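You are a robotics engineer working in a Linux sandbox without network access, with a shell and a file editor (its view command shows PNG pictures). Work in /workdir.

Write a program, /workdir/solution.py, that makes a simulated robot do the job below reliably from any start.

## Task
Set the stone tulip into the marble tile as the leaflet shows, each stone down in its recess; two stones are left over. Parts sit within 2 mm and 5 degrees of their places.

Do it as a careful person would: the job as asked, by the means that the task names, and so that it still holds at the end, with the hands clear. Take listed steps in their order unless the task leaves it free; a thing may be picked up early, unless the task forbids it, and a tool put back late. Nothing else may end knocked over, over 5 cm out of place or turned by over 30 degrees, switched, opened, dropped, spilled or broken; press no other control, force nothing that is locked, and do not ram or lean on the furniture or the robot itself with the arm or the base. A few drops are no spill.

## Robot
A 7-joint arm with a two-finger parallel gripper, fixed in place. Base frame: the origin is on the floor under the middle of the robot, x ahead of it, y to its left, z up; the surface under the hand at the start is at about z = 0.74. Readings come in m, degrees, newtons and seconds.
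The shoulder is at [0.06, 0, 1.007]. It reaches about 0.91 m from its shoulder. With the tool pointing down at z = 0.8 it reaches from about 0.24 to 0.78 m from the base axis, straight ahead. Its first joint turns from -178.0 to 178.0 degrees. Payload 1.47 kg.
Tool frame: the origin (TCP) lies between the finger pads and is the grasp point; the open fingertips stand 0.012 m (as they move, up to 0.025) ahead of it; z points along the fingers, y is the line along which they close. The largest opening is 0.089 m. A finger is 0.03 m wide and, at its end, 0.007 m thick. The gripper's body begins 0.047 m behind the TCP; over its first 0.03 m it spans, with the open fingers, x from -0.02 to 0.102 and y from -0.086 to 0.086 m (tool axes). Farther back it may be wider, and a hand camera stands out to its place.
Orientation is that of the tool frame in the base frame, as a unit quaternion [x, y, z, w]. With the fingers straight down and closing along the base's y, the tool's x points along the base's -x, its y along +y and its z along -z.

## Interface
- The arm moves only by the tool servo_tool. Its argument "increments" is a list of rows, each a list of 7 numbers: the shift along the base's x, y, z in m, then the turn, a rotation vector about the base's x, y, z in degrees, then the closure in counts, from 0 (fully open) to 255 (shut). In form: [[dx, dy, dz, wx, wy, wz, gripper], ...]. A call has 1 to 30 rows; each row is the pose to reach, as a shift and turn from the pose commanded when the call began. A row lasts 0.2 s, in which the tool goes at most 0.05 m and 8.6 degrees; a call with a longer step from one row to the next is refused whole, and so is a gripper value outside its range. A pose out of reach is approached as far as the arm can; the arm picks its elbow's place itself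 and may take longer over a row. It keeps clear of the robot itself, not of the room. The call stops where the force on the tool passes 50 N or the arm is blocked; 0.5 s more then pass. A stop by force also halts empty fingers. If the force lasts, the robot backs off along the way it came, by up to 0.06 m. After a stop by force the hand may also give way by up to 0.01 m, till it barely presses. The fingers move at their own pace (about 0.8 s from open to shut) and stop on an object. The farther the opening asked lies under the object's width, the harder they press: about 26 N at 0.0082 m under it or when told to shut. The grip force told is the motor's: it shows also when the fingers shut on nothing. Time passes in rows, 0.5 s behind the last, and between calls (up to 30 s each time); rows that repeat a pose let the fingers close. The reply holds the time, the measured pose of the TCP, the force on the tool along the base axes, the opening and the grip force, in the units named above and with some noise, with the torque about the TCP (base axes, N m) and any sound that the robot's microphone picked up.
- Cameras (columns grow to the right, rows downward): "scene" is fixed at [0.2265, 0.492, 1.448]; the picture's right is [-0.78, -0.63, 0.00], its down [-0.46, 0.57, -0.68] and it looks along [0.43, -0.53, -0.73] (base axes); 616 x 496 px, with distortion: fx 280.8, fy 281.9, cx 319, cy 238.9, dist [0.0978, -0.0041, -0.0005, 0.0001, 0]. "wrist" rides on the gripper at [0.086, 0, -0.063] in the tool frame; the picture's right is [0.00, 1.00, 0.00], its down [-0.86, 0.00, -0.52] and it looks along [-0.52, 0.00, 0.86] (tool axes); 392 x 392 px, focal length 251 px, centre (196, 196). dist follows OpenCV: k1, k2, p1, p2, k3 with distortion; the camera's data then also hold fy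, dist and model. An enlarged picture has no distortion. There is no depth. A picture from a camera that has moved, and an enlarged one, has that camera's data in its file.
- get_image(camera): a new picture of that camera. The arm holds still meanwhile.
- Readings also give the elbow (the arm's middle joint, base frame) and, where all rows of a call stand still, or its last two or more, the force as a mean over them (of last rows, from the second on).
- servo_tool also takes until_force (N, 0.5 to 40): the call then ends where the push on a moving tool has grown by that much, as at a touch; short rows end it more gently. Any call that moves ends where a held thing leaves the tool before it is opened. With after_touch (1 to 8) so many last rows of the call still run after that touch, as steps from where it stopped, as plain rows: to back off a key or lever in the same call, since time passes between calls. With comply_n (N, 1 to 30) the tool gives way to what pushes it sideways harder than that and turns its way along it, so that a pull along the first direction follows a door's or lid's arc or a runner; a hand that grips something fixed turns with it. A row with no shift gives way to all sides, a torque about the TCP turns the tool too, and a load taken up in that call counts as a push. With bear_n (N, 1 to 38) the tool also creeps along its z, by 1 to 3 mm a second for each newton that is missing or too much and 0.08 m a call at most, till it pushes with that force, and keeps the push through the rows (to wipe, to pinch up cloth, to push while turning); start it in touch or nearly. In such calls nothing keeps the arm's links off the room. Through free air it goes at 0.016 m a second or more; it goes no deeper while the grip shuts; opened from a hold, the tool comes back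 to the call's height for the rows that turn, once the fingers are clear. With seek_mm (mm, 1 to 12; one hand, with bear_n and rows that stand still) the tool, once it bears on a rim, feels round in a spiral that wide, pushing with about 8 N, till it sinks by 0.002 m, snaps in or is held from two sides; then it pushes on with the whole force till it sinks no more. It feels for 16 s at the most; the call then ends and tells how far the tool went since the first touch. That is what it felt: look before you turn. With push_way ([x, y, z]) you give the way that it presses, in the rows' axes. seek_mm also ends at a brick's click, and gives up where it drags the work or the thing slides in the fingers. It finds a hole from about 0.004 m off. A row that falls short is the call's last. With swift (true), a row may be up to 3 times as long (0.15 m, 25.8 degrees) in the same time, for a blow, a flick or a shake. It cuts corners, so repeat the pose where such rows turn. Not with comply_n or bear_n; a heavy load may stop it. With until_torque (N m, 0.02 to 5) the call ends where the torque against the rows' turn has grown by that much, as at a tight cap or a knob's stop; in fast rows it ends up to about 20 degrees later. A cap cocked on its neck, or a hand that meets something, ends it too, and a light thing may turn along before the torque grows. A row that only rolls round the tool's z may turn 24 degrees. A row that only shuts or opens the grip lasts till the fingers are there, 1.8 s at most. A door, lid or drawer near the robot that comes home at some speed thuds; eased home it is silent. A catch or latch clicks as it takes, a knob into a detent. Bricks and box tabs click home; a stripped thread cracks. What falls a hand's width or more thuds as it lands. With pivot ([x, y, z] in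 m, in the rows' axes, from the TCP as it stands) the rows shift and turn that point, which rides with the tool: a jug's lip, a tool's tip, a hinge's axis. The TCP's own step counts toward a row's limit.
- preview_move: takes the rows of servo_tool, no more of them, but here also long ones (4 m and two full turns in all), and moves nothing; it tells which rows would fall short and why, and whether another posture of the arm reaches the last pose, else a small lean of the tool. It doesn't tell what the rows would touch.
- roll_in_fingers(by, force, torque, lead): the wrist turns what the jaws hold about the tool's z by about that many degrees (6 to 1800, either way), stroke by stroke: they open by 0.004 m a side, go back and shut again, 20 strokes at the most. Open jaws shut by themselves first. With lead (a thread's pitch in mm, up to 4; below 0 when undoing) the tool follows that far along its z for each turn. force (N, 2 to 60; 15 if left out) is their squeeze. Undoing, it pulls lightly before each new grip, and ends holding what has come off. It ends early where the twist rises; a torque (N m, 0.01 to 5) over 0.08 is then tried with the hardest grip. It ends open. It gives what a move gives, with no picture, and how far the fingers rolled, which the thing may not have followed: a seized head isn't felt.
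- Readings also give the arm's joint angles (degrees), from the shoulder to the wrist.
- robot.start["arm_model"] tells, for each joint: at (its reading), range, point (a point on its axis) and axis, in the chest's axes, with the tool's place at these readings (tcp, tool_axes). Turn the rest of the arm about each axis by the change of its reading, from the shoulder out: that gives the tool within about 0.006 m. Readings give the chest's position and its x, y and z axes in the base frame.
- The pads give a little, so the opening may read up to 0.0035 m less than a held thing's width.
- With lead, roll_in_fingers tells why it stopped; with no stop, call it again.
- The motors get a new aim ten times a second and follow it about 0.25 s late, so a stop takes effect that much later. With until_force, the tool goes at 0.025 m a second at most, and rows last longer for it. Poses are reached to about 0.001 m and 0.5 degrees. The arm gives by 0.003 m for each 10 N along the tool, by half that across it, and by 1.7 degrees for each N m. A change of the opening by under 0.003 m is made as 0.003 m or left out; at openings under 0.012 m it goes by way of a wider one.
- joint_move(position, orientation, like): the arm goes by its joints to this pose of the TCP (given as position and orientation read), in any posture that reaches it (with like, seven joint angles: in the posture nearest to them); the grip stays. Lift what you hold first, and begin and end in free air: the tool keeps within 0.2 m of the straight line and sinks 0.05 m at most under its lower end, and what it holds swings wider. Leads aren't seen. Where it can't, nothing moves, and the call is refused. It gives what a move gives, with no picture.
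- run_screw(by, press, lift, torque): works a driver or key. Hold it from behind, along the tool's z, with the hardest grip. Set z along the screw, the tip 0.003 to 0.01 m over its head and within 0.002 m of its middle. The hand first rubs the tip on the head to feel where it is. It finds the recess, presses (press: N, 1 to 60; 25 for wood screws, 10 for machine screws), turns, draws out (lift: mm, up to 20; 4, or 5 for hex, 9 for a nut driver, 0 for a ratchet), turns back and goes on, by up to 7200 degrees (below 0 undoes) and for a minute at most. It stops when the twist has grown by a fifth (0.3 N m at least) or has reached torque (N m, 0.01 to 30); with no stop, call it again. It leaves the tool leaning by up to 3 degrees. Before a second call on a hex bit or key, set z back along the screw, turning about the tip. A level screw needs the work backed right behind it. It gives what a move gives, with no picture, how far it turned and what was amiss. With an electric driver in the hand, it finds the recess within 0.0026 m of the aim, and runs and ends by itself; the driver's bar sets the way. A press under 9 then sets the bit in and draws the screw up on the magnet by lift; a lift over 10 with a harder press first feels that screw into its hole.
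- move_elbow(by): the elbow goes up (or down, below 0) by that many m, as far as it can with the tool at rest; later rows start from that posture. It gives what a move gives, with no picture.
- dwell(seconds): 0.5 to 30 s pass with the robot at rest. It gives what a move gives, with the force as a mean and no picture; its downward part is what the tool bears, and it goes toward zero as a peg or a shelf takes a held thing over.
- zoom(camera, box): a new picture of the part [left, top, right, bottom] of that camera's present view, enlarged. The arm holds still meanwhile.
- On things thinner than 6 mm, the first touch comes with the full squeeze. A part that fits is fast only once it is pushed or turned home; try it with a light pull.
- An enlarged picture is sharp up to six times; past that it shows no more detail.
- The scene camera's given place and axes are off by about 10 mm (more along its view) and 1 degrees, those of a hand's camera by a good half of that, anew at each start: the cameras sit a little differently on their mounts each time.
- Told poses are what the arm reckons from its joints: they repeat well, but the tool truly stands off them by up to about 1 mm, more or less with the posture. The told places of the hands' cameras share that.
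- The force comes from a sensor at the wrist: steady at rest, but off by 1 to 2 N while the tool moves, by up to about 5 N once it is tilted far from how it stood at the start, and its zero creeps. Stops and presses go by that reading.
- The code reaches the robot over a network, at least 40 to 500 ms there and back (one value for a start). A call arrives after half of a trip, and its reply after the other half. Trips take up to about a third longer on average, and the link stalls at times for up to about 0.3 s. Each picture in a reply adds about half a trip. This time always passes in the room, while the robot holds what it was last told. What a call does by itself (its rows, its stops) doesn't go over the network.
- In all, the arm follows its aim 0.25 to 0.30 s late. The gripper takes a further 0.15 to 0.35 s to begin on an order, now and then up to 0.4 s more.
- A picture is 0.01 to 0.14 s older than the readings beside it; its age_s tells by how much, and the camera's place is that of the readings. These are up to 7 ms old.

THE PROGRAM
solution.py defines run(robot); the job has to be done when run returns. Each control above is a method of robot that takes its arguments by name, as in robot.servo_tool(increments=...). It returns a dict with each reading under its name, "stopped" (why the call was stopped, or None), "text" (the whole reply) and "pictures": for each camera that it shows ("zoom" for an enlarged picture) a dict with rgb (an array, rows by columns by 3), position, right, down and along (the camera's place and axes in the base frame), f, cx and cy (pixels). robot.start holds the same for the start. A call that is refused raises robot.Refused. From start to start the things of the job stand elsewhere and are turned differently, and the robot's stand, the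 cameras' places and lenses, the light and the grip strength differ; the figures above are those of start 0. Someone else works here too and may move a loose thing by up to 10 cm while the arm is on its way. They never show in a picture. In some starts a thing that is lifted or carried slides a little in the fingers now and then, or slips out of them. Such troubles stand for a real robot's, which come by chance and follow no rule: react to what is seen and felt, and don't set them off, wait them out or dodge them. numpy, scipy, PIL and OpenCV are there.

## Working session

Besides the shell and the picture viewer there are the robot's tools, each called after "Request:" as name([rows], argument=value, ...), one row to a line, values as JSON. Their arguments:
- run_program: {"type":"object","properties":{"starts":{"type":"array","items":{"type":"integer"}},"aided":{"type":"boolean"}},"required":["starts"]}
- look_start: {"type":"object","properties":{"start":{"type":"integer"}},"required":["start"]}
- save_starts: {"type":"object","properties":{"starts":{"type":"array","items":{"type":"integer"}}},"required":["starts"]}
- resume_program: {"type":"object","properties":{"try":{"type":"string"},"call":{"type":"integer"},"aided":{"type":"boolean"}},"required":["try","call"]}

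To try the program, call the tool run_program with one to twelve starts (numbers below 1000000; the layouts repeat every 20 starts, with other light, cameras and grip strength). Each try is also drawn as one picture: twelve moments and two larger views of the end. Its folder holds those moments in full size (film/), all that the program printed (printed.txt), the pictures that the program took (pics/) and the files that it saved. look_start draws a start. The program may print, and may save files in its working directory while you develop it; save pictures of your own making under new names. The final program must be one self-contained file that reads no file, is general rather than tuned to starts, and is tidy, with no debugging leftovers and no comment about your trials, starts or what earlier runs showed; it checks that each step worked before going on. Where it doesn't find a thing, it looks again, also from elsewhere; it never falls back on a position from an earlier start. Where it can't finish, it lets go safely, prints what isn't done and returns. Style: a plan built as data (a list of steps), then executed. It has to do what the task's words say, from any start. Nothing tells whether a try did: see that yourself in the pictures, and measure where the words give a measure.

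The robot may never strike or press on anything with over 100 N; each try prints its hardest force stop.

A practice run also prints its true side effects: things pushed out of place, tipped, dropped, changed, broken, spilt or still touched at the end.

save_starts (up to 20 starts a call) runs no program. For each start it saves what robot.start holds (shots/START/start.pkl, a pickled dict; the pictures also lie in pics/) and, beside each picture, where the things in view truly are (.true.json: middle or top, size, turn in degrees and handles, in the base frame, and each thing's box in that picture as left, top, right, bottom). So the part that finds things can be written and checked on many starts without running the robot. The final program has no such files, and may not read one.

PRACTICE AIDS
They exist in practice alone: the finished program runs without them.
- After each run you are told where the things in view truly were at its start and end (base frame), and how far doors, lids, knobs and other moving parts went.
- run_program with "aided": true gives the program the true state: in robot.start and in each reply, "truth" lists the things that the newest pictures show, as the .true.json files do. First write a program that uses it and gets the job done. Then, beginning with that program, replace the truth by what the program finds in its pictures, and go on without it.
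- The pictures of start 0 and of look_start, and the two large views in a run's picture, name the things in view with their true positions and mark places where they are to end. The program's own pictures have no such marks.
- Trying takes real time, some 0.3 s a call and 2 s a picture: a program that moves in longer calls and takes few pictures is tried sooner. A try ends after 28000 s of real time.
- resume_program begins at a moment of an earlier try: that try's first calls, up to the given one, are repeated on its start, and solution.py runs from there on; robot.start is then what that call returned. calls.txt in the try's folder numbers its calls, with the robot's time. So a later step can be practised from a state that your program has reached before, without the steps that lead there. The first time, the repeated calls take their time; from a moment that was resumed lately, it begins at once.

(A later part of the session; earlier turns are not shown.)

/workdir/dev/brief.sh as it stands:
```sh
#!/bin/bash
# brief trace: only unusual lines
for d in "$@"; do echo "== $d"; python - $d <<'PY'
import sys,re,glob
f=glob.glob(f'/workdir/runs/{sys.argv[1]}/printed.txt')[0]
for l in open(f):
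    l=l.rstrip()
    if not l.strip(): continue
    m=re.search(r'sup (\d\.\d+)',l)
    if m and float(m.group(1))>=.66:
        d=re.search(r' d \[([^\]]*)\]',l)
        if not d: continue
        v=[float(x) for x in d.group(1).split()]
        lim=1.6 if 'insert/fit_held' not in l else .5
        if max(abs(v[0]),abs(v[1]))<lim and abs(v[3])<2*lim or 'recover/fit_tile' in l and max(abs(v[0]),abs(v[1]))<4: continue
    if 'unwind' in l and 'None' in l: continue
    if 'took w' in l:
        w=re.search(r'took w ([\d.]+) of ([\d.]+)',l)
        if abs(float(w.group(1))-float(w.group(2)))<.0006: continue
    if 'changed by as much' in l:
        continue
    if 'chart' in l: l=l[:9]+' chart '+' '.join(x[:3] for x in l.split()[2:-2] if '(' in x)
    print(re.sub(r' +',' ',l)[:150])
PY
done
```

Request:
run_program(starts=[3,4,6,7,8,9,10,13,14,15,16,19])

```text
start 3: the program ran to its end; ended at 530 s after 255 calls; force stops 0; side effects: none; picture: runs/009_start3/film.png
truly, at the start (base frame, m): marble tile middle [0.606, 0.199, 0.749], turned 91.0 degrees; blue vase stone middle [0.421, 0.35, 0.746], turned 149.0 degrees; green leaf stone middle [0.668, 0.001, 0.746], turned 108.0 degrees; green leaf stone middle [0.547, 0.376, 0.746], turned -96.0 degrees; red petal stone middle [0.726, -0.077, 0.746], turned -6.0 degrees; orange teardrop stone middle [0.734, 0.373, 0.747], turned -75.0 degrees; orange teardrop stone middle [0.553, -0.074, 0.747], turned 45.0 degrees; teal round stone middle [0.77, 0.059, 0.746], turned 165.0 degrees; teal round stone middle [0.496, 0.542, 0.746], turned 24.0 degrees; purple square stone middle [0.526, 0.42, 0.746], turned -121.0 degrees; purple square stone middle [0.598, 0.009, 0.746], turned 103.0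 degrees; black round stone middle [0.625, -0.08, 0.746], turned -90.0 degrees
truly, at the end (base frame, m): marble tile middle [0.606, 0.199, 0.749], turned 91.0 degrees; blue vase stone middle [0.674, 0.2, 0.759], turned 91.0 degrees; green leaf stone middle [0.625, 0.155, 0.759], turned 143.0 degrees; green leaf stone middle [0.622, 0.244, 0.759], turned -141.0 degrees; red petal stone middle [0.545, 0.198, 0.759], turned 91.0 degrees; orange teardrop stone middle [0.557, 0.24, 0.76], turned 67.0 degrees; orange teardrop stone middle [0.559, 0.157, 0.76], turned 115.0 degrees; teal round stone middle [0.562, 0.108, 0.759], turned 46.0 degrees; teal round stone middle [0.558, 0.29, 0.759], turned 2.0 degrees; purple square stone middle [0.668, 0.285, 0.759], turned -134.0 degrees; purple square stone middle [0.671, 0.117, 0.759], turned 136.0 degrees; leaflet middle [0.916, 0.129, 0.873], turned -94.0 degrees; black round stone middle [0.625, -0.08, 0.746], turned -90.0 degrees; yellow petal stone middle [0.72, 0.48, 0.746], turned -75.0 degrees

start 4: the program ran to its end; ended at 583 s after 326 calls; force stops 0; side effects: none; picture: runs/009_start4/film.png
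truly, at the start (base frame, m): marble tile middle [0.687, 0.101, 0.749], turned -91.0 degrees; blue vase stone middle [0.526, 0.254, 0.746], turned -94.0 degrees; green leaf stone middle [0.58, -0.096, 0.746], turned -70.0 degrees; green leaf stone middle [0.544, 0.32, 0.746], turned 74.0 degrees; red petal stone middle [0.789, -0.103, 0.746], turned 1.0 degrees; orange teardrop stone middle [0.684, 0.339, 0.747], turned 1.0 degrees; orange teardrop stone middle [0.491, -0.22, 0.747], turned -30.0 degrees; teal round stone middle [0.643, -0.091, 0.746], turned -84.0 degrees; teal round stone middle [0.584, 0.436, 0.746], turned 52.0 degrees; purple square stone middle [0.753, 0.286, 0.746], turned -117.0 degrees; purple square stone middle [0.403, -0.031, 0.746], turned -144.0 degrees
truly, at the end (base frame, m): marble tile middle [0.687, 0.101, 0.749], turned -91.0 degrees; blue vase stone middle [0.619, 0.101, 0.759], turned -90.0 degrees; green leaf stone middle [0.668, 0.058, 0.759], turned -143.0 degrees; green leaf stone middle [0.669, 0.145, 0.759], turned 141.0 degrees; red petal stone middle [0.747, 0.1, 0.759], turned 90.0 degrees; orange teardrop stone middle [0.735, 0.141, 0.76], turned -66.0 degrees; orange teardrop stone middle [0.734, 0.06, 0.76], turned -114.0 degrees; teal round stone middle [0.732, 0.009, 0.759], turned -69.0 degrees; teal round stone middle [0.734, 0.191, 0.759], turned 22.0 degrees; purple square stone middle [0.624, 0.186, 0.759], turned -136.0 degrees; purple square stone middle [0.622, 0.017, 0.759], turned -135.0 degrees; black round stone middle [0.675, -0.18, 0.746], turned -90.0 degrees; leaflet middle [0.988, 0.202, 0.873], turned -80.0 degrees; yellow petal stone middle [0.77, 0.38, 0.746], turned -75.0 degrees

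start 6: the program ran to its end; ended at 718 s after 308 calls; force stops 0; side effects: none; picture: runs/009_start6/film.png
truly, at the start (base frame, m): marble tile middle [0.499, 0.171, 0.749], turned -169.0 degrees; blue vase stone middle [0.562, 0.401, 0.746], turned 73.0 degrees; green leaf stone middle [0.657, 0.003, 0.746], turned -103.0 degrees; green leaf stone middle [0.731, 0.516, 0.746], turned 120.0 degrees; red petal stone middle [0.716, -0.219, 0.746], turned 55.0 degrees; orange teardrop stone middle [0.682, 0.306, 0.747], turned -13.0 degrees; orange teardrop stone middle [0.644, -0.06, 0.747], turned -54.0 degrees; teal round stone middle [0.772, -0.03, 0.746], turned -124.0 degrees; teal round stone middle [0.475, 0.455, 0.746], turned 138.0 degrees; purple square stone middle [0.538, 0.333, 0.746], turned 159.0 degrees; purple square stone middle [0.576, -0.083, 0.746], turned 53.0 degrees; black round stone middle [0.625, -0.13, 0.746], turned -90.0 degrees
truly, at the end (base frame, m): marble tile middle [0.499, 0.171, 0.749], turned -169.0 degrees; blue vase stone middle [0.485, 0.238, 0.759], turned -169.0 degrees; green leaf stone middle [0.538, 0.197, 0.759], turned -117.0 degrees; green leaf stone middle [0.452, 0.18, 0.759], turned 140.0 degrees; red petal stone middle [0.51, 0.112, 0.759], turned 11.0 degrees; orange teardrop stone middle [0.468, 0.116, 0.76], turned 167.0 degrees; orange teardrop stone middle [0.548, 0.132, 0.76], turned -145.0 degrees; teal round stone middle [0.597, 0.144, 0.759], turned -100.0 degrees; teal round stone middle [0.418, 0.108, 0.759], turned 102.0 degrees; purple square stone middle [0.569, 0.25, 0.759], turned 146.0 degrees; purple square stone middle [0.404, 0.217, 0.759], turned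 146.0 degrees; yellow petal stone middle [0.72, 0.43, 0.746], turned -75.0 degrees; leaflet middle [0.921, 0.069, 0.873], turned -87.0 degrees

start 7: the program ran to its end; ended at 678 s after 346 calls; force stops 0; side effects: none; picture: runs/009_start7/film.png
truly, at the start (base frame, m): marble tile middle [0.538, 0.043, 0.749], turned -1.0 degrees; blue vase stone middle [0.533, 0.235, 0.746], turned -110.0 degrees; green leaf stone middle [0.764, -0.052, 0.746], turned 117.0 degrees; green leaf stone middle [0.504, 0.352, 0.746], turned -114.0 degrees; red petal stone middle [0.84, -0.286, 0.746], turned -25.0 degrees; orange teardrop stone middle [0.711, 0.087, 0.747], turned 135.0 degrees; orange teardrop stone middle [0.561, -0.379, 0.747], turned 20.0 degrees; teal round stone middle [0.622, -0.229, 0.746], turned -8.0 degrees; teal round stone middle [0.424, 0.286, 0.746], turned 130.0 degrees; purple square stone middle [0.65, 0.268, 0.746], turned -23.0 degrees; purple square stone middle [0.685, -0.202, 0.746], turned 147.0 degrees; black round stone middle [0.625, -0.28, 0.746], turned -90.0 degrees
truly, at the end (base frame, m): marble tile middle [0.538, 0.043, 0.749], turned -1.0 degrees; blue vase stone middle [0.536, -0.024, 0.759], turned -1.0 degrees; green leaf stone middle [0.493, 0.026, 0.759], turned -129.0 degrees; green leaf stone middle [0.581, 0.024, 0.759], turned -53.0 degrees; red petal stone middle [0.539, 0.103, 0.759], turned 0.0 degrees; orange teardrop stone middle [0.498, 0.092, 0.76], turned 23.0 degrees; orange teardrop stone middle [0.579, 0.091, 0.76], turned -25.0 degrees; teal round stone middle [0.63, 0.088, 0.759], turned 22.0 degrees; teal round stone middle [0.447, 0.091, 0.759], turned 112.0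 degrees; purple square stone middle [0.621, -0.022, 0.759], turned -46.0 degrees; purple square stone middle [0.452, -0.019, 0.759], turned 134.0 degrees; black round stone middle [0.625, -0.28, 0.746], turned -90.0 degrees; yellow petal stone middle [0.72, 0.28, 0.746], turned -75.0 degrees; leaflet middle [0.928, 0.005, 0.873], turned -90.0 degrees

start 8: the program ran to its end; ended at 663 s after 323 calls; force stops 0; side effects: none; picture: runs/009_start8/film.png
truly, at the start (base frame, m): marble tile middle [0.622, 0.295, 0.749], turned 0.0 degrees; blue vase stone middle [0.467, 0.481, 0.746], turned 33.0 degrees; green leaf stone middle [0.651, 0.105, 0.746], turned -83.0 degrees; green leaf stone middle [0.487, 0.54, 0.746], turned -84.0 degrees; red petal stone middle [0.752, 0.03, 0.746], turned -64.0 degrees; orange teardrop stone middle [0.656, 0.518, 0.747], turned 27.0 degrees; orange teardrop stone middle [0.692, -0.034, 0.747], turned -101.0 degrees; teal round stone middle [0.771, 0.1, 0.746], turned -143.0 degrees; teal round stone middle [0.573, 0.499, 0.746], turned -93.0 degrees; purple square stone middle [0.708, 0.472, 0.746], turned 99.0 degrees; purple square stone middle [0.504, 0.157, 0.746], turned -102.0 degrees; black round stone middle [0.625, 0.02, 0.746], turned -90.0 degrees
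truly, at the end (base frame, m): marble tile middle [0.622, 0.295, 0.749], turned 0.0 degrees; blue vase stone middle [0.622, 0.227, 0.759], turned 0.0 degrees; green leaf stone middle [0.578, 0.277, 0.759], turned -128.0 degrees; green leaf stone middle [0.666, 0.277, 0.759], turned -51.0 degrees; red petal stone middle [0.622, 0.355, 0.759], turned 0.0 degrees; orange teardrop stone middle [0.581, 0.342, 0.76], turned 24.0 degrees; orange teardrop stone middle [0.663, 0.343, 0.76], turned -24.0 degrees; teal round stone middle [0.713, 0.341, 0.759], turned -135.0 degrees; teal round stone middle [0.531, 0.34, 0.759], turned -111.0 degrees; purple square stone middle [0.706, 0.231, 0.759], turned 135.0 degrees; purple square stone middle [0.538, 0.23, 0.759], turned -45.0 degrees; black round stone middle [0.625, 0.02, 0.746], turned -90.0 degrees; leaflet middle [0.949, 0.346, 0.873], turned -101.0 degrees; yellow petal stone middle [0.72, 0.58, 0.746], turned -75.0 degrees

start 9: the program ran to its end; ended at 543 s after 272 calls; force stops 0; side effects: none; picture: runs/009_start9/film.png
truly, at the start (base frame, m): marble tile middle [0.424, 0.188, 0.749], turned -136.0 degrees; blue vase stone middle [0.485, 0.393, 0.746], turned -37.0 degrees; green leaf stone middle [0.623, -0.021, 0.746], turned -158.0 degrees; green leaf stone middle [0.563, 0.517, 0.746], turned -56.0 degrees; red petal stone middle [0.704, -0.081, 0.746], turned 95.0 degrees; orange teardrop stone middle [0.747, 0.234, 0.747], turned 3.0 degrees; orange teardrop stone middle [0.457, -0.141, 0.747], turned 75.0 degrees; teal round stone middle [0.754, 0.044, 0.746], turned -110.0 degrees; teal round stone middle [0.649, 0.355, 0.746], turned 120.0 degrees; purple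 square stone middle [0.629, 0.066, 0.746], turned -64.0 degrees; black round stone middle [0.625, -0.08, 0.746], turned -90.0 degrees
truly, at the end (base frame, m): marble tile middle [0.424, 0.188, 0.749], turned -136.0 degrees; blue vase stone middle [0.377, 0.236, 0.759], turned -136.0 degrees; green leaf stone middle [0.38, 0.17, 0.759], turned 172.0 degrees; green leaf stone middle [0.444, 0.231, 0.759], turned -84.0 degrees; red petal stone middle [0.465, 0.144, 0.759], turned 44.0 degrees; orange teardrop stone middle [0.487, 0.181, 0.76], turned -112.0 degrees; orange teardrop stone middle [0.428, 0.125, 0.76], turned -161.0 degrees; teal round stone middle [0.39, 0.091, 0.759], turned 156.0 degrees; teal round stone middle [0.522, 0.217, 0.759], turned 112.0 degrees; purple square stone middle [0.319, 0.175, 0.759], turned 178.0 degrees; purple square stone middle [0.44, 0.292, 0.759], turned -2.0 degrees; black round stone middle [0.625, -0.08, 0.746], turned -90.0 degrees

start 10: the program ran to its end; ended at 780 s after 432 calls; force stops 0; side effects: none; picture: runs/009_start10/film.png
truly, at the start (base frame, m): marble tile middle [0.532, 0.233, 0.749], turned -179.0 degrees; blue vase stone middle [0.466, 0.435, 0.746], turned 56.0 degrees; green leaf stone middle [0.637, 0.081, 0.746], turned 168.0 degrees; green leaf stone middle [0.615, 0.536, 0.746], turned 7.0 degrees; red petal stone middle [0.569, -0.069, 0.746], turned 65.0 degrees; orange teardrop stone middle [0.703, 0.32, 0.747], turned 98.0 degrees; orange teardrop stone middle [0.575, -0.182, 0.747], turned 150.0 degrees; teal round stone middle [0.819, 0.059, 0.746], turned -110.0 degrees; teal round stone middle [0.455, 0.501, 0.746], turned 39.0 degrees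; purple square stone middle [0.719, 0.364, 0.746], turned -89.0 degrees; purple square stone middle [0.566, 0.09, 0.746], turned -85.0 degrees
truly, at the end (base frame, m): marble tile middle [0.53, 0.23, 0.749], turned -178.0 degrees; blue vase stone middle [0.528, 0.298, 0.759], turned -178.0 degrees; green leaf stone middle [0.573, 0.25, 0.759], turned -127.0 degrees; green leaf stone middle [0.486, 0.247, 0.759], turned -50.0 degrees; red petal stone middle [0.532, 0.17, 0.759], turned -178.0 degrees; orange teardrop stone middle [0.573, 0.184, 0.76], turned -154.0 degrees; orange teardrop stone middle [0.491, 0.181, 0.759], turned 158.0 degrees; teal round stone middle [0.623, 0.187, 0.759], turned -111.0 degrees; teal round stone middle [0.441, 0.181, 0.759], turned 24.0 degrees; purple square stone middle [0.612, 0.297, 0.759], turned -43.0 degrees; purple square stone middle [0.445, 0.292, 0.759], turned -43.0 degrees; black round stone middle [0.625, -0.08, 0.746], turned -90.0 degrees; leaflet middle [0.921, 0.336, 0.873], turned -76.0 degrees

start 13: the program ran to its end; ended at 656 s after 292 calls; force stops 0; side effects: none; picture: runs/009_start13/film.png
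truly, at the start (base frame, m): marble tile middle [0.396, 0.161, 0.749], turned -149.0 degrees; blue vase stone middle [0.506, 0.4, 0.746], turned 11.0 degrees; green leaf stone middle [0.627, 0.125, 0.746], turned 64.0 degrees; green leaf stone middle [0.572, 0.36, 0.746], turned 2.0 degrees; red petal stone middle [0.865, -0.088, 0.746], turned -56.0 degrees; orange teardrop stone middle [0.721, 0.376, 0.747], turned -63.0 degrees; orange teardrop stone middle [0.402, -0.024, 0.747], turned 70.0 degrees; teal round stone middle [0.654, 0.034, 0.746], turned 77.0 degrees; teal round stone middle [0.483, 0.499, 0.746], turned -54.0 degrees; purple square stone middle [0.668, 0.307, 0.746], turned 128.0 degrees; purple square stone middle [0.643, 0.181, 0.746], turned 106.0 degrees
truly, at the end (base frame, m): marble tile middle [0.396, 0.161, 0.749], turned -149.0 degrees; blue vase stone middle [0.361, 0.22, 0.759], turned -149.0 degrees; green leaf stone middle [0.425, 0.199, 0.759], turned 83.0 degrees; green leaf stone middle [0.349, 0.154, 0.759], turned -21.0 degrees; red petal stone middle [0.427, 0.11, 0.759], turned 31.0 degrees; orange teardrop stone middle [0.385, 0.099, 0.76], turned -173.0 degrees; orange teardrop stone middle [0.456, 0.141, 0.76], turned -125.0 degrees; teal round stone middle [0.498, 0.169, 0.759], turned 100.0 degrees; teal round stone middle [0.342, 0.075, 0.759], turned 31.0 degrees; purple square stone middle [0.291, 0.173, 0.759], turned 76.0 degrees; purple square stone middle [0.436, 0.26, 0.759], turned 166.0 degrees; black round stone middle [0.625, -0.08, 0.746], turned -90.0 degrees

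start 14: the program ran to its end; ended at 803 s after 422 calls; force stops 0; side effects: none; picture: runs/009_start14/film.png
truly, at the start (base frame, m): marble tile middle [0.506, 0.135, 0.749], turned -163.0 degrees; blue vase stone middle [0.482, 0.323, 0.746], turned -95.0 degrees; green leaf stone middle [0.747, -0.029, 0.746], turned 36.0 degrees; green leaf stone middle [0.649, 0.389, 0.746], turned -36.0 degrees; red petal stone middle [0.814, -0.26, 0.746], turned 140.0 degrees; orange teardrop stone middle [0.748, 0.238, 0.747], turned -81.0 degrees; orange teardrop stone middle [0.508, -0.036, 0.747], turned -62.0 degrees; teal round stone middle [0.717, -0.156, 0.746], turned 173.0 degrees; teal round stone middle [0.579, 0.399, 0.746], turned -82.0 degrees; purple square stone middle [0.686, 0.305, 0.746], turned -47.0 degrees; purple square stone middle [0.663, -0.038, 0.746], turned -1.0 degrees; black round stone middle [0.625, -0.18, 0.746], turned -90.0 degrees
truly, at the end (base frame, m): marble tile middle [0.506, 0.135, 0.749], turned -163.0 degrees; blue vase stone middle [0.487, 0.2, 0.759], turned -163.0 degrees; green leaf stone middle [0.459, 0.139, 0.759], turned 145.0 degrees; green leaf stone middle [0.543, 0.165, 0.759], turned -111.0 degrees; red petal stone middle [0.524, 0.077, 0.759], turned -163.0 degrees; orange teardrop stone middle [0.48, 0.077, 0.76], turned 173.0 degrees; orange teardrop stone middle [0.559, 0.101, 0.76], turned -139.0 degrees; teal round stone middle [0.432, 0.065, 0.759], turned -163.0 degrees; teal round stone middle [0.607, 0.117, 0.759], turned -94.0 degrees; purple square stone middle [0.568, 0.22, 0.759], turned -28.0 degrees; purple square stone middle [0.408, 0.172, 0.759], turned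 62.0 degrees; black round stone middle [0.625, -0.18, 0.746], turned -90.0 degrees; yellow petal stone middle [0.72, 0.38, 0.746], turned -75.0 degrees; leaflet middle [0.921, 0.15, 0.873], turned -89.0 degrees

start 15: the program ran to its end; ended at 1539 s after 746 calls; force stops 0; side effects: none; picture: runs/009_start15/film.png
truly, at the start (base frame, m): marble tile middle [0.395, 0.16, 0.749], turned 110.0 degrees; blue vase stone middle [0.554, 0.362, 0.746], turned -72.0 degrees; green leaf stone middle [0.655, 0.109, 0.746], turned -139.0 degrees; green leaf stone middle [0.574, 0.444, 0.746], turned -97.0 degrees; red petal stone middle [0.71, 0.037, 0.746], turned 12.0 degrees; orange teardrop stone middle [0.658, 0.364, 0.747], turned -79.0 degrees; orange teardrop stone middle [0.498, -0.071, 0.747], turned 82.0 degrees; teal round stone middle [0.742, -0.065, 0.746], turned 34.0 degrees; teal round stone middle [0.396, 0.364, 0.746], turned 18.0 degrees; purple square stone middle [0.731, 0.257, 0.746], turned -180.0 degrees; purple square stone middle [0.679, -0.078, 0.746], turned -160.0 degrees; yellow petal stone middle [0.72, 0.43, 0.746], turned -75.0 degrees
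truly, at the end (base frame, m): marble tile middle [0.395, 0.16, 0.749], turned 110.0 degrees; blue vase stone middle [0.459, 0.183, 0.759], turned 110.0 degrees; green leaf stone middle [0.427, 0.125, 0.759], turned -18.0 degrees; green leaf stone middle [0.396, 0.208, 0.759], turned -122.0 degrees; red petal stone middle [0.58, 0.026, 0.747], turned 12.0 degrees; orange teardrop stone middle [0.658, 0.364, 0.747], turned -79.0 degrees; orange teardrop stone middle [0.498, -0.071, 0.747], turned 82.0 degrees; teal round stone middle [0.742, -0.065, 0.746], turned 34.0 degrees; teal round stone middle [0.396, 0.364, 0.746], turned 18.0 degrees; purple square stone middle [0.731, 0.257, 0.746], turned -180.0 degrees; purple square stone middle [0.679, -0.078, 0.746], turned -160.0 degrees; black round stone middle [0.625, -0.13, 0.746], turned -90.0 degrees; leaflet middle [0.942, 0.155, 0.873], turned -93.0 degrees

start 16: the program ran to its end; ended at 696 s after 326 calls; force stops 0; side effects: none; picture: runs/009_start16/film.png
truly, at the start (base frame, m): marble tile middle [0.447, 0.276, 0.749], turned -5.0 degrees; blue vase stone middle [0.532, 0.482, 0.746], turned -42.0 degrees; green leaf stone middle [0.643, 0.137, 0.746], turned -22.0 degrees; green leaf stone middle [0.609, 0.474, 0.746], turned 49.0 degrees; red petal stone middle [0.738, -0.096, 0.746], turned 101.0 degrees; orange teardrop stone middle [0.734, 0.423, 0.747], turned 150.0 degrees; orange teardrop stone middle [0.678, -0.129, 0.747], turned -9.0 degrees; teal round stone middle [0.753, 0.115, 0.746], turned 51.0 degrees; teal round stone middle [0.453, 0.488, 0.746], turned -144.0 degrees; purple square stone middle [0.788, 0.345, 0.746], turned 34.0 degrees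; purple square stone middle [0.678, 0.058, 0.746], turned 62.0 degrees; black round stone middle [0.625, -0.03, 0.746], turned -90.0 degrees
truly, at the end (base frame, m): marble tile middle [0.447, 0.276, 0.749], turned -5.0 degrees; blue vase stone middle [0.442, 0.208, 0.759], turned -5.0 degrees; green leaf stone middle [0.402, 0.261, 0.759], turned 47.0 degrees; green leaf stone middle [0.489, 0.254, 0.759], turned 123.0 degrees; red petal stone middle [0.452, 0.335, 0.759], turned 175.0 degrees; orange teardrop stone middle [0.411, 0.327, 0.76], turned 19.0 degrees; orange teardrop stone middle [0.492, 0.32, 0.76], turned -29.0 degrees; teal round stone middle [0.542, 0.314, 0.759], turned 85.0 degrees; teal round stone middle [0.361, 0.329, 0.759], turned -162.0 degrees; purple square stone middle [0.525, 0.204, 0.759], turned 40.0 degrees; purple square stone middle [0.358, 0.219, 0.759], turned 130.0 degrees; yellow petal stone middle [0.72, 0.53, 0.746], turned -75.0 degrees

start 19: the program ran to its end; ended at 555 s after 259 calls; force stops 0; side effects: none; picture: runs/009_start19/film.png
truly, at the start (base frame, m): marble tile middle [0.643, 0.225, 0.749], turned 92.0 degrees; blue vase stone middle [0.442, 0.275, 0.746], turned 129.0 degrees; green leaf stone middle [0.597, 0.009, 0.746], turned -140.0 degrees; green leaf stone middle [0.555, 0.492, 0.746], turned 126.0 degrees; red petal stone middle [0.712, -0.089, 0.746], turned -148.0 degrees; orange teardrop stone middle [0.8, 0.381, 0.747], turned -50.0 degrees; orange teardrop stone middle [0.572, -0.219, 0.747], turned -179.0 degrees; teal round stone middle [0.696, 0.06, 0.746], turned 27.0 degrees; teal round stone middle [0.502, 0.427, 0.746], turned 6.0 degrees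; purple square stone middle [0.552, 0.427, 0.746], turned 174.0 degrees; purple square stone middle [0.536, 0.037, 0.746], turned 76.0 degrees; black round stone middle [0.625, -0.08, 0.746], turned -90.0 degrees
truly, at the end (base frame, m): marble tile middle [0.643, 0.225, 0.749], turned 92.0 degrees; blue vase stone middle [0.712, 0.227, 0.759], turned 92.0 degrees; green leaf stone middle [0.663, 0.181, 0.759], turned -36.0 degrees; green leaf stone middle [0.66, 0.27, 0.759], turned 40.0 degrees; red petal stone middle [0.583, 0.222, 0.759], turned -88.0 degrees; orange teardrop stone middle [0.597, 0.182, 0.76], turned 115.0 degrees; orange teardrop stone middle [0.594, 0.264, 0.76], turned 68.0 degrees; teal round stone middle [0.601, 0.132, 0.759], turned 24.0 degrees; teal round stone middle [0.594, 0.314, 0.759], turned 3.0 degrees; purple square stone middle [0.704, 0.311, 0.759], turned 137.0 degrees; purple square stone middle [0.711, 0.143, 0.759], turned 137.0 degrees; leaflet middle [0.932, 0.082, 0.873], turned -102.0 degrees; black round stone middle [0.625, -0.08, 0.746], turned -90.0 degrees; yellow petal stone middle [0.72, 0.48, 0.746], turned -75.0 degrees
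```

```bash
cd /workdir && awk '/STEP middle petal/{f=1} f' runs/009_start15/printed.txt | grep -v "unwind\|shows_down" | head -50 | sed 's/  */ /g' | cut -c1-200; grep -c Setback runs/009_*/printed.txt
```

```text
[ 287.0] STEP middle petal
[ 293.2] pic48 lying red petal [710.19 36.8 740.14 11.82 -0.04 0.01] sup 0.93
[ 293.2] FETCH r 0.651
[ 300.1] pic49 take d [-0.15 1.05 0.01 0.15 0. -0.05] sup 0.92 
[ 308.8] took w 0.0241 of 0.0240 grip [-0.01 0.01 26.94 88.18 -0.01 -0.04] pitch 0 r 0.651 q [-2.1, 49.2, 7.7, 78.3, -7.4, 53.0, -92.5]
[ 317.2] stop stopped in row 18: the force on the tool changed by as much as was ask err [ 0.5 -0.1 12. ] F [-0.2, 0.0, 0.3] w 0.0241 
[ 319.2] PUT DOWN [640.2 0.2 767.5 96.89 0.25 0.07]
[ 327.5] pic50 lying red petal [640.65 -0.43 740.24 8.84 -0.03 0.02] sup 0.93
[ 327.5] FETCH r 0.581
[ 334.9] pic51 take d [-0.5 1.08 0.16 0.07 -0.01 -0.07] sup 0.90 
[ 343.5] took w 0.0241 of 0.0240 grip [-0.01 0.01 26.94 91.16 -0.02 -0.03] pitch 0 r 0.581 q [-8.2, 36.4, 9.3, 101.2, -8.2, 43.1, -94.5]
[ 351.0] stop stopped in row 18: the force on the tool changed by as much as was ask err [ 0.4 0. 12.3] F [0.4, 0.1, 0.2] w 0.0241 
[ 352.8] PUT DOWN [640.1 -0.3 767.6 99.82 -0.16 0.01]
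[ 361.3] pic52 lying red petal [640.46 -1.1 740.29 8.84 -0.03 0.01] sup 0.92
[ 361.3] FETCH r 0.580
[ 368.5] pic53 take d [-0.31 0.83 0.1 0.06 -0.01 -0.06] sup 0.91 
[ 376.6] took w 0.0241 of 0.0240 grip [-0.01 0. 26.94 91.16 -0.01 -0.03] pitch 0 r 0.580 q [-8.3, 36.6, 9.4, 101.0, -8.1, 43.2, -95.1]
[ 384.1] stop stopped in row 18: the force on the tool changed by as much as was ask err [ 0.6 0.2 12.1] F [-0.3, 0.1, 0.4] w 0.0241 
[ 385.9] PUT DOWN [640.8 0. 766.9 100.23 0.09 0.07]
[ 394.4] pic54 lying red petal [641.35 -0.7 740.12 8.72 -0.03 0.01] sup 0.93
[ 394.4] FETCH r 0.581
[ 401.8] pic55 take d [-0.61 0.78 0.19 0.2 -0. -0.08] sup 0.91 
[ 410.1] took w 0.0241 of 0.0240 grip [-0.01 0.01 26.94 91.28 -0.02 -0.03] pitch 0 r 0.581 q [-7.9, 36.6, 9.0, 100.9, -7.8, 43.1, -94.9]
[ 417.7] stop stopped in row 18: the force on the tool changed by as much as was ask err [ 0.4 -0.2 12.3] F [-0.1, 0.4, 0.4] w 0.0241 
[ 419.7] PUT DOWN [640.8 0. 766.8 99.98 -0. 0. ]
Setback: no grip serves to set the middle petal.
[ 423.0] PERCH [-6.8, 36.5, 7.7, 101.0, -6.7, 43.0, -95.7]
[ 445.1] chart tea(0.396,0.361;0.1) tea(0.740,-0.065;0.2) ora(0.499,-0.067;0.4) red(0.640,-0.001;0.4) ora(0.652,0.359;0.4) red(1.005,-0.278;0.6) yel(0.716,0.428;0.8) pur(0.678,-0.077;1.3) pur(0.729,0.
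[ 451.4] pic63 recover/inspect/fit_tile d [-1.94 -0.26 -0. -1.51 -0. 0. ] sup 0.92 
[ 459.5] pic65 recover/inspect/fit_tile d [-0.1 0.26 0. -0.06 -0. 0. ] sup 0.93 
[ 459.5] inspected 3 ['middle petal', 'left teardrop', 'right teardrop']
[ 459.5] chart tea(0.396,0.361;0.1) tea(0.740,-0.065;0.2) ora(0.499,-0.067;0.4) red(0.640,-0.001;0.4) ora(0.652,0.359;0.4) red(1.005,-0.278;0.6) yel(0.716,0.428;0.8) pur(0.678,-0.077;1.3) pur(0.729,0.
[ 459.5] STEP middle petal
[ 463.2] pic67 lying red petal [641.16 -0.76 740.17 8.78 -0.02 0.01] sup 0.93
[ 463.2] FETCH r 0.581
[ 470.4] pic68 take d [-0.2 0.64 0.25 0.1 -0. -0.08] sup 0.91 
[ 478.6] took w 0.0241 of 0.0240 grip [-0.01 0. 26.94 91.22 -0.01 -0.02] pitch 0 r 0.581 q [-29.2, 42.2, 34.2, 99.5, -30.7, 48.0, -80.7]
[ 486.9] stop stopped in row 18: the force on the tool changed by as much as was ask err [-0.4 -0. 12.4] F [-0.2, 0.3, 0.2] w 0.0241 
[ 488.9] PUT DOWN [559.4 -0.7 767.5 99.98 -0.07 0.09]
[ 497.4] pic69 lying red petal [559.87 -0.77 740.18 8.73 -0.03 0.02] sup 0.93
[ 497.4] FETCH r 0.500
[ 504.6] pic70 take d [-0.66 1.12 0.14 0.2 -0. -0.05] sup 0.89 
[ 512.9] took w 0.0241 of 0.0240 grip [-0.01 0.01 26.94 91.27 -0.02 -0.03] pitch 0 r 0.500 q [-34.1, 29.1, 34.6, 120.6, -26.7, 38.1, -81.5]
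[ 520.3] stop stopped in row 17: the force on the tool changed by as much as was ask err [-0.3 0.2 12.2] F [-0.1, 0.1, 0.4] w 0.0241 
[ 522.3] PUT DOWN [559.7 -0.3 767.1 100.14 0.01 0.16]
[ 530.8] pic71 lying red petal [560. -0.73 740.24 8.77 -0.03 0.01] sup 0.92
[ 530.8] FETCH r 0.500
[ 538.0] pic72 take d [-0.29 0.86 0.32 0.01 0. -0.09] sup 0.89 
[ 546.0] took w 0.0241 of 0.0240 grip [-0.01 0. 26.94 91.23 -0.01 -0.03] pitch 0 r 0.500 q [-34.0, 28.9, 34.5, 120.7, -26.1, 37.9, -81.8]
[ 553.7] stop stopped in row 18: the force on the tool changed by as much as was ask err [-0.1 0.2 12.4] F [-0.3, 0.1, 0.4] w 0.0241 
runs/009_start10/printed.txt:5
runs/009_start13/printed.txt:0
runs/009_start14/printed.txt:3
runs/009_start15/printed.txt:9
runs/009_start16/printed.txt:1
runs/009_start19/printed.txt:0
runs/009_start3/printed.txt:0
runs/009_start4/printed.txt:2
runs/009_start6/printed.txt:1
runs/009_start7/printed.txt:3
runs/009_start8/printed.txt:1
runs/009_start9/printed.txt:0
```

```bash
cd /workdir && dev/brief.sh 009_start3 009_start4 009_start6 009_start7 009_start8 009_start9 009_start10 009_start13 009_start14 009_start16 009_start19 | grep -v "STEP\|calib\|chart\|PUT DOWN\|FETCH\|TILE\|All ten\|inspected 10\|inspect/\|Setback: the move was stopped in row.*held" | cut -c1-140 | head -120
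```

```text
== 009_start3
[ 100.5] PRESS_HOME
[ 312.2] PRESS_HOME
[ 375.1] PRESS_HOME
[ 462.2] PRESS_HOME
== 009_start4
[ 148.2] pic28 insert/fit_tile d [ 0.31 0.44 -0.06 -0.12 -0. 0. ] sup 0.65
[ 221.3] pic37 insert/measure_held d [-0.06 -0.45 -2.41 4.84 -0.01 -0.12] sup 0.81 held [ 0.18 0.17 -33.22 -85.35 -0.09 0.01]
[ 277.0] pic45 lying orange teardrop [767.04 377.43 740.57 115.41 0.01 -0.01] sup 0.33
[ 277.0] pic45 lying orange teardrop [771.62 378.56 740.5 -80.67 0. -0. ] sup 0.35
[ 280.8] pic46 lying orange teardrop [773.73 379.26 740.57 -84.2 -0.03 -0. ] sup 0.38
[ 280.8] pic46 lying orange teardrop [773.13 379.01 740.52 -85.68 -0.04 -0.01] sup 0.40
[ 285.6] pic47 lying orange teardrop [766.2 377.51 740.56 113.35 0.01 -0. ] sup 0.35
[ 285.6] pic47 lying orange teardrop [766.17 377.51 740.57 113.37 0.01 -0. ] sup 0.35
[ 285.6] pic45 ATTITUDE orange teardrop [766.47 381.26 758.27 -74.05 15.4 164.31] SUP 0.41
Setback: no orange teardrop stone was found.
[ 288.1] PERCH [74.0, 63.5, -49.2, 79.9, -8.1, 27.7, 77.9]
[ 323.3] inspected 5 ['right teardrop', 'left round', 'right round']
[ 383.7] stop stopped in row 9: the held thing left the tool; the commanded pose is err [-76.5 125.4 -0.4] F [-0.2, 0.7, -0.4] w 0.0 [26.0, 
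[ 386.8] PERCH [26.1, 51.1, 3.1, 66.9, -2.9, 62.1, -8.0]
[ 421.3] inspected 6 ['left round', 'right round', 'left square']
[ 558.0] PRESS_HOME
== 009_start6
[ 201.1] PERCH [25.1, 28.7, 13.4, 118.9, -139.1, 9.2, 137.0]
Setback: the jaws closed to 0 mm, not on the green leaf stone.
[ 232.4] PERCH [40.5, 32.3, 1.6, 107.0, -1.2, 40.7, 8.3]
[ 280.0] inspected 2 ['right leaf', 'middle petal', 'left teardrop']
[ 286.6] pic40 lying green leaf [511.76 430.38 740.23 126.71 0. -0.03] sup 0.62
[ 286.6] pic40 lying green leaf [511.01 429.71 740.07 125.35 0.03 -0.07] sup 0.63
[ 373.5] PRESS_HOME
[ 478.5] PRESS_HOME
[ 505.4] PERCH [-20.0, 31.5, 16.1, 107.4, -161.9, 8.3, 153.2]
[ 548.7] PRESS_HOME
== 009_start7
[ 98.2] stop stopped in row 10: the held thing left the tool; the commanded pose is err [ 0.6 -0.5 16.3] F [-0.2, 0.1, 1.6] w 0.0
Setback: the blue vase stone slipped out of the jaws.
[ 99.0] stop stopped in row 2: the held thing left the tool; the commanded pose is err [ 0.7 -0.6 0. ] F [-0.2, 0.2, 0.9] w 0.0 [-6.4, 17.8,
[ 101.1] PERCH [-6.4, 17.8, 3.4, 126.4, -1.6, 35.9, -0.4]
[ 141.4] inspected 1 ['left leaf', 'right leaf', 'middle petal']
[ 248.2] took w 0.0213 of 0.0497 grip [ 7.36 2.67 28.15 -160.04 49.97 0.01] pitch 50 r 0.830 q [-35.5, 71.2, 25.5, 65.9, 8.4, -0.8, -40.3]
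[ 249.7] stop stopped in row 4: the held thing left the tool; the commanded pose is err [ 0.1 0.1 -21.2] F [0.4, -2.1, 2.0] w 0.0 [-35.4, 68
[ 253.2] PERCH [-35.5, 68.3, 24.8, 67.8, 8.8, -0.1, -39.3]
[ 293.5] inspected 3 ['middle petal', 'left teardrop', 'right teardrop']
[ 353.3] pic60 insert/measure_held d [-0. 0.86 -1.32 -5.49 0.15 0.08] sup 0.86 held [ -0.05 0.04 -31.78 84.34 0.26 0.03]
[ 353.3] pic60 insert/measure_held d [ 0.3 -0.07 -0. -6.42 0.01 0.02] sup 0.76 held [ 0.88 0.34 -30.46 83.42 0.13 -0.04]
[ 463.7] pic75 take d [-1.71 0.88 0.06 -0.63 0.01 0. ] sup 0.06
Setback: the teal round stone is not where it was.
[ 467.5] PERCH [-13.9, 20.1, 52.9, 128.1, -24.3, 42.2, 18.4]
[ 507.3] inspected 6 ['left round', 'right round', 'left square']
== 009_start8
[ 93.3] pic16 insert/fit_tile d [-0.03 -0.51 -0.05 -0.01 0.01 0. ] sup 0.65
[ 110.8] pic19 lying green leaf [651.85 104.17 740.7 97.83 -0.01 -0.03] sup 0.63
[ 110.8] pic19 lying green leaf [651.84 104.17 740.69 97.82 -0.01 -0.03] sup 0.63
[ 122.9] pic21 take d [-0.7 -0.49 0.1 0.12 -0. 0.02] sup 0.63
[ 162.8] pic27 take d [-0.83 0.03 -0.59 -1.26 0.02 -0.07] sup 0.61
[ 218.8] pic35 insert/fit_tile d [ 0.44 0.49 -0.04 0.07 0. -0. ] sup 0.60
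[ 361.4] pic53 take d [ 1.33 1.76 0.13 1.33 -0.04 -0.04] sup 0.84
[ 383.8] PRESS_HOME
[ 411.3] pic59 take d [-0.71 -0.64 -0. -0.04 0. -0. ] sup 0.01
Setback: the teal round stone is not where it was.
[ 415.0] PERCH [31.9, 68.6, -51.1, 51.6, 42.2, 70.8, 45.5]
[ 456.8] inspected 7 ['right round', 'left square', 'right square']
[ 561.2] PRESS_HOME
== 009_start9
[ 102.5] PERCH [24.5, 33.7, 20.0, 106.1, -155.3, 8.8, 144.4]
[ 177.3] PRESS_HOME
[ 214.9] pic33 insert/fit_tile d [ 0.2 0.04 -0.04 0.03 0. -0. ] sup 0.60
[ 302.7] PRESS_HOME
[ 392.7] PERCH [-95.1, 27.0, 107.5, 151.4, -38.4, 44.3, 23.8]
[ 431.4] PRESS_HOME
[ 510.7] PRESS_HOME
== 009_start10
[ 72.9] pic14 take d [ 0.67 -0.54 0. -1.82 -0. 0. ] sup 0.02
Setback: the blue vase stone is not where it was.
[ 76.6] PERCH [39.4, 34.1, 9.2, 96.1, -6.5, 50.3, 85.6]
[ 114.2] inspected 0 ['vase', 'left leaf', 'right leaf']
[ 138.6] stop stopped in row 10: the held thing left the tool; the commanded pose is err [-20.7 113.5 0.2] F [0.2, 0.3, 0.3] w 0.0078 [31.3,
[ 141.8] PERCH [31.3, 37.6, 13.9, 91.7, -11.0, 51.9, 32.5]
[ 177.1] inspected 0 ['vase', 'left leaf', 'right leaf']
[ 261.9] SEEK stopped in row 10: it sank and bears again, or is held from two sides; the commanded pose is now the measured one [0.573, 0.24
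[ 267.7] pic53 shows_down d [ 3.34 1.01 0.01 -2.03 -0. -0. ] sup 0.69
Setback: the left leaf is not seen down in its recess.
[ 271.0] PERCH [23.1, 28.1, 3.0, 104.0, -1.3, 47.1, 64.4]
[ 309.1] inspected 2 ['right leaf', 'middle petal', 'left teardrop']
[ 318.7] PERCH [28.8, 40.8, 12.5, 91.6, -140.6, 1.8, 130.8]
[ 414.7] pic77 insert/measure_held d [-0.05 0.54 -1.93 5.27 -0.31 0.12] sup 0.87 held [ -0.27 -0.32 -32.57 95.3 -0.27 0.1 ]
[ 496.4] pic89 insert/measure_held d [-0.66 -2.25 -1.49 2.88 -0.51 -2.01] sup 0.77 held [ -4.08 -1. -32.22 93.66 -0.75 -2.03]
[ 503.3] PRESS_HOME
[ 525.4] PERCH [31.7, 41.1, -25.4, 97.1, 135.2, 6.8, -118.1]
[ 620.1] stop stopped in row 10: the held thing left the tool; the commanded pose is err [-0.5 0.1 0.4] F [0.2, 0.4, -0.3] w 0.0 [26.6, 33.3
[ 623.3] PERCH [26.7, 33.3, 0.9, 100.6, 6.3, 35.1, -24.2]
[ 658.7] inspected 8 ['left square', 'right square']
[ 681.3] stop SHORT err [1.1 0.7 5. ] F [0.0, -0.2, 6.3] w 0.0218 [18.0, 41.7, 13.4, 86.2, -11.2, 53.0, -11.8]
[ 682.5] stop SHORT err [2.3 1.5 4.5] F [0.6, 0.9, 10.9] w 0.0218 [17.8, 41.7, 13.6, 86.5, -11.2, 52.2, -12.3]
Setback: the arm fell short of its goal.
[ 685.0] stop SHORT err [ -3.3 -2.3 -10. ] F [0.5, 0.2, -0.4] w 0.0218 [17.9, 41.6, 13.5, 86.5, -11.1, 53.4, -12.3]
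[ 697.4] PERCH [27.4, 39.7, 17.2, 96.5, -15.4, 45.3, -9.0]
[ 733.3] inspected 9 ['right square']
== 009_start13
[ 115.0] PRESS_HOME
[ 165.2] PRESS_HOME
[ 216.3] PRESS_HOME
[ 306.6] PRESS_HOME
[ 381.9] PERCH [42.3, 38.1, -10.8, 94.9, 149.9, 2.8, -142.2]
[ 471.6] PRESS_HOME
[ 574.6] PRESS_HOME
== 009_start14
[ 107.2] PERCH [10.9, 30.6, 20.6, 107.5, -154.4, 7.0, 143.4]
[ 118.9] pic20 take d [-0.85 -1.61 0.04 -0.1 0. 0.04] sup 0.85
Setback: the jaws closed to 0 mm, not on the green leaf stone.
[ 171.8] PERCH [-9.7, 58.3, 12.8, 61.6, -12.4, 61.4, -122.3]
[ 210.9] inspected 2 ['right leaf', 'middle petal', 'left teardrop']
[ 219.3] PERCH [-18.2, 33.7, 16.5, 101.7, -152.2, 4.9, 142.4]
[ 360.8] PRESS_HOME
[ 445.6] pic66 insert/measure_held d [ 1. -1.7 -1.98 -0.76 4.01 -6.11] sup 0.80 held [ -2.83 -0.18 -34.96 -91.16 0.42 -17.11]
[ 460.3] SEEK stopped in row 10: it sank and bears again, or is held from two sides; the commanded pose is now the measured one [0.4814, 0.0
[ 500.1] PRESS_HOME
[ 534.5] stop stopped in row 12: the held thing left the tool; the commanded pose is err [ 135.1 -105.1 0.3] F [0.2, -1.0, 0.0] w 0.0 [-3.2,
[ 537.7] PERCH [-3.3, 19.8, -1.3, 118.9, 1.1, 41.1, -10.8]
[ 573.0] inspected 7 ['right round', 'left square', 'right square']
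```

```bash
cd /workdir && dev/brief.sh 009_start14 009_start16 009_start19 | grep -v "STEP\|calib\|chart\|PUT DOWN\|FETCH\|TILE\|All ten\|inspected 10\|inspect/\|PRESS_HOME\|Setback: the move was stopped in row.*held" | cut -c1-140 | tail -n +14; f(){ awk -v a=$2 -v b=$3 '{t=substr($0,2,6)+0} (t>=a&&t<=b)' runs/$1/printed.txt | grep -v unwind | sed 's/  */ /g;s/stopped in row.*was ask/touch/' | cut -c1-170; echo; }; f 009_start10 215 268; f 009_start10 660 698; f 009_start14 425 470
```

```text
[ 597.7] PERCH [-3.5, -0.8, 13.5, 146.9, 0.2, 34.1, -7.0]
[ 633.9] inspected 7 ['right round', 'left square', 'right square']
[ 651.1] pic103 ATTITUDE teal round [ 433.3 65.02 769.58 -94.65 16.77 -165.09] SUP 0.82
== 009_start16
[ 79.6] pic14 take d [-1.01 -4.53 0.19 4.77 -0.01 -0.01] sup 0.07
Setback: the blue vase stone is not where it was.
[ 83.5] PERCH [30.7, 54.4, 25.6, 64.8, -23.0, 65.5, 8.0]
[ 126.3] inspected 0 ['vase', 'left leaf', 'right leaf']
[ 637.2] PERCH [46.7, 26.3, -34.4, 130.0, 134.5, 18.8, -129.2]
== 009_start19
[ 219.3] pic46 lying green leaf [637.15 80.9 740.59 167.68 0.01 -0.01] sup 0.85
[ 226.7] pic47 take d [ 0.2 0.66 0.19 0.19 -0. -0.04] sup 0.82 
[ 234.9] took w 0.02 of 0.0200 grip [ 0. 0. 30.73 90. -0. 0. ] pitch 0 r 0.583 q [17.2, 36.5, -10.6, 100.5, 9.2, 43.9, 104.2]
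[ 234.9] pic48 measure_held d [ 0.14 -0.47 -0.7 0.11 0.08 -0.24] sup 0.83 held [ -0.25 -0.29 -31.23 -89.84 0.07 -0.13]
[ 234.9] pic48 measure_held d [ 0.14 0.13 -0.07 0.13 -0. 0.03] sup 0.80 held [ 0.35 -0.29 -30.59 -89.82 -0.01 0.14]
[ 240.0] pic49 insert/fit_tile d [-0.23 0.16 -0.03 0.05 0. -0. ] sup 0.85 
[ 240.0] pic50 insert/measure_held d [-0.02 -0.4 -0.57 -0.01 0.02 0. ] sup 0.92 held [ -0.06 -0.27 -31.16 -89.84 0.01 0.15]
[ 240.0] pic50 insert/measure_held d [ 0.04 -0.05 -0.03 0.19 0. 0.01] sup 0.88 held [ 0.3 -0.33 -30.62 -89.63 -0. 0.15]
[ 245.0] stop touch err [ 0.2 -0.3 13.8] F [-0.5, -0.5, 0.7] w 0.02 
[ 246.6] pic51 insert/fit_tile d [-0.03 0.31 -0.03 0.02 0. -0. ] sup 0.85 
[ 246.6] pic52 insert/measure_held d [ 0.05 -0.61 -0.81 -0.15 0.39 -0.21] sup 0.90 held [ -0.31 -0.38 -31.44 -89.79 0.39 -0.06]
[ 246.6] pic52 insert/measure_held d [ 0.01 0. -0.03 -0. 0. 0. ] sup 0.86 held [ 0.3 -0.35 -30.65 -89.64 -0. 0.15]
[ 251.5] stop touch err [ 0. 0. 13.6] F [-0.4, -0.3, 0.1] w 0.02 
[ 261.9] SEEK stopped in row 10: it sank and bears again, or is held from two sides; the commanded pose is now the measured one [0.573, 0.2492, 0.7837]
[ 267.7] pic53 shows_down d [ 3.34 1.01 0.01 -2.03 -0. -0. ] sup 0.69 

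[ 662.5] pic118 lying purple square [566.02 90.69 740.7 4.96 0.02 -0. ] sup 0.86
[ 666.0] pic119 take d [ 0.16 0.19 -0.39 0.03 0.05 -0. ] sup 0.87 
[ 674.0] took w 0.0218 of 0.0220 grip [ 0. 0. 30.8 0. -0. 0. ] pitch 0 r 0.514 q [6.6, 25.5, 3.7, 118.4, -2.8, 36.1, 7.2]
[ 674.0] pic120 measure_held d [-0.22 -0.27 -0.01 0.07 0.13 0.05] sup 0.92 held [ -0.21 -0.22 -30.9 0.01 0.09 0.16]
[ 674.0] pic120 measure_held d [-0.24 -0.27 -0. 0.09 0.01 0. ] sup 0.92 held [ -0.24 -0.23 -30.89 0.03 -0.03 0.11]
[ 679.7] pic121 insert/fit_tile d [-0.15 -0.23 -0.01 0.05 0. -0. ] sup 0.83 
[ 679.7] pic122 insert/measure_held d [-0.11 -0. 0.01 -0.01 -0.35 -0.05] sup 0.92 held [ -0.35 -0.23 -30.88 0.03 -0.38 0.06]
[ 679.7] pic122 insert/measure_held d [-0.03 0.01 -0. -0.02 -0.01 -0. ] sup 0.92 held [ -0.26 -0.22 -30.9 0.01 -0.04 0.11]
[ 681.3] stop SHORT err [1.1 0.7 5. ] F [0.0, -0.2, 6.3] w 0.0218 [18.0, 41.7, 13.4, 86.2, -11.2, 53.0, -11.8]
[ 682.5] stop SHORT err [2.3 1.5 4.5] F [0.6, 0.9, 10.9] w 0.0218 [17.8, 41.7, 13.6, 86.5, -11.2, 52.2, -12.3]
[ 685.0] stop SHORT err [ -3.3 -2.3 -10. ] F [0.5, 0.2, -0.4] w 0.0218 [17.9, 41.6, 13.5, 86.5, -11.1, 53.4, -12.3]
[ 693.2] stop touch err [-0.5 -0.2 11.6] F [0.4, 0.2, 0.1] w 0.0218 
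[ 695.4] PUT DOWN [505.1 401.1 771.3 60.67 0.75 -0.31]
[ 697.4] PERCH [27.4, 39.7, 17.2, 96.5, -15.4, 45.3, -9.0]

[ 432.4] took w 0.022 of 0.0220 grip [ 0. -5.33 33.37 90. 12. 0. ] pitch 12 r 0.729 q [15.7, 56.0, 6.4, 68.1, -10.5, 44.5, 17.3]
[ 432.4] pic62 measure_held d [ 0.23 -0.76 -1.56 -1.05 1.01 -1.83] sup 0.88 held [ -2.8 -0.29 -35.04 -90.66 1.23 -14. ]
[ 432.4] pic62 measure_held d [ 0.03 0.32 -0.06 -0.9 0. 0.01] sup 0.82 held [ -1.43 -0.09 -33.8 -90.72 0.21 -12.15]
[ 439.1] pic63 insert/fit_tile d [-0.38 -0.01 -0.02 0.01 -0. -0. ] sup 0.88 
[ 439.1] pic64 insert/measure_held d [-0.58 -0.55 -0.86 0.16 -2.86 -0.66] sup 0.83 held [ -2.14 0.5 -34.53 -91.17 -2.62 -12.82]
[ 439.1] pic64 insert/measure_held d [-0.07 0.03 -0.03 0.03 -0. -0. ] sup 0.79 held [ -0.77 0.68 -33.28 -91.19 -3.66 -10.97]
[ 444.0] stop touch err [ 0.1 -0.1 14.2] F [0.2, -0.5, -0.4] w 0.022 
[ 445.6] pic65 insert/fit_tile d [-0.19 0.08 -0.03 -0.01 -0. -0. ] sup 0.86 
[ 445.6] pic66 insert/measure_held d [ 1. -1.7 -1.98 -0.76 4.01 -6.11] sup 0.80 held [ -2.83 -0.18 -34.96 -91.16 0.42 -17.11]
[ 445.6] pic66 insert/measure_held d [-0.07 -0.13 -0.04 -0. 0. 0. ] sup 0.74 held [ -1.53 0.07 -33.8 -91.28 -0.59 -15.26]
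[ 450.4] stop touch err [-0. -0.2 14.2] F [0.0, -0.7, 0.5] w 0.022 
[ 460.3] SEEK stopped in row 10: it sank and bears again, or is held from two sides; the commanded pose is now the measured one [0.4814, 0.084, 0.7868]
[ 465.7] pic67 shows_down d [ 0.91 0.46 -0. 0.43 -0. -0. ] sup 0.84 
[ 465.7] STEP left round
```

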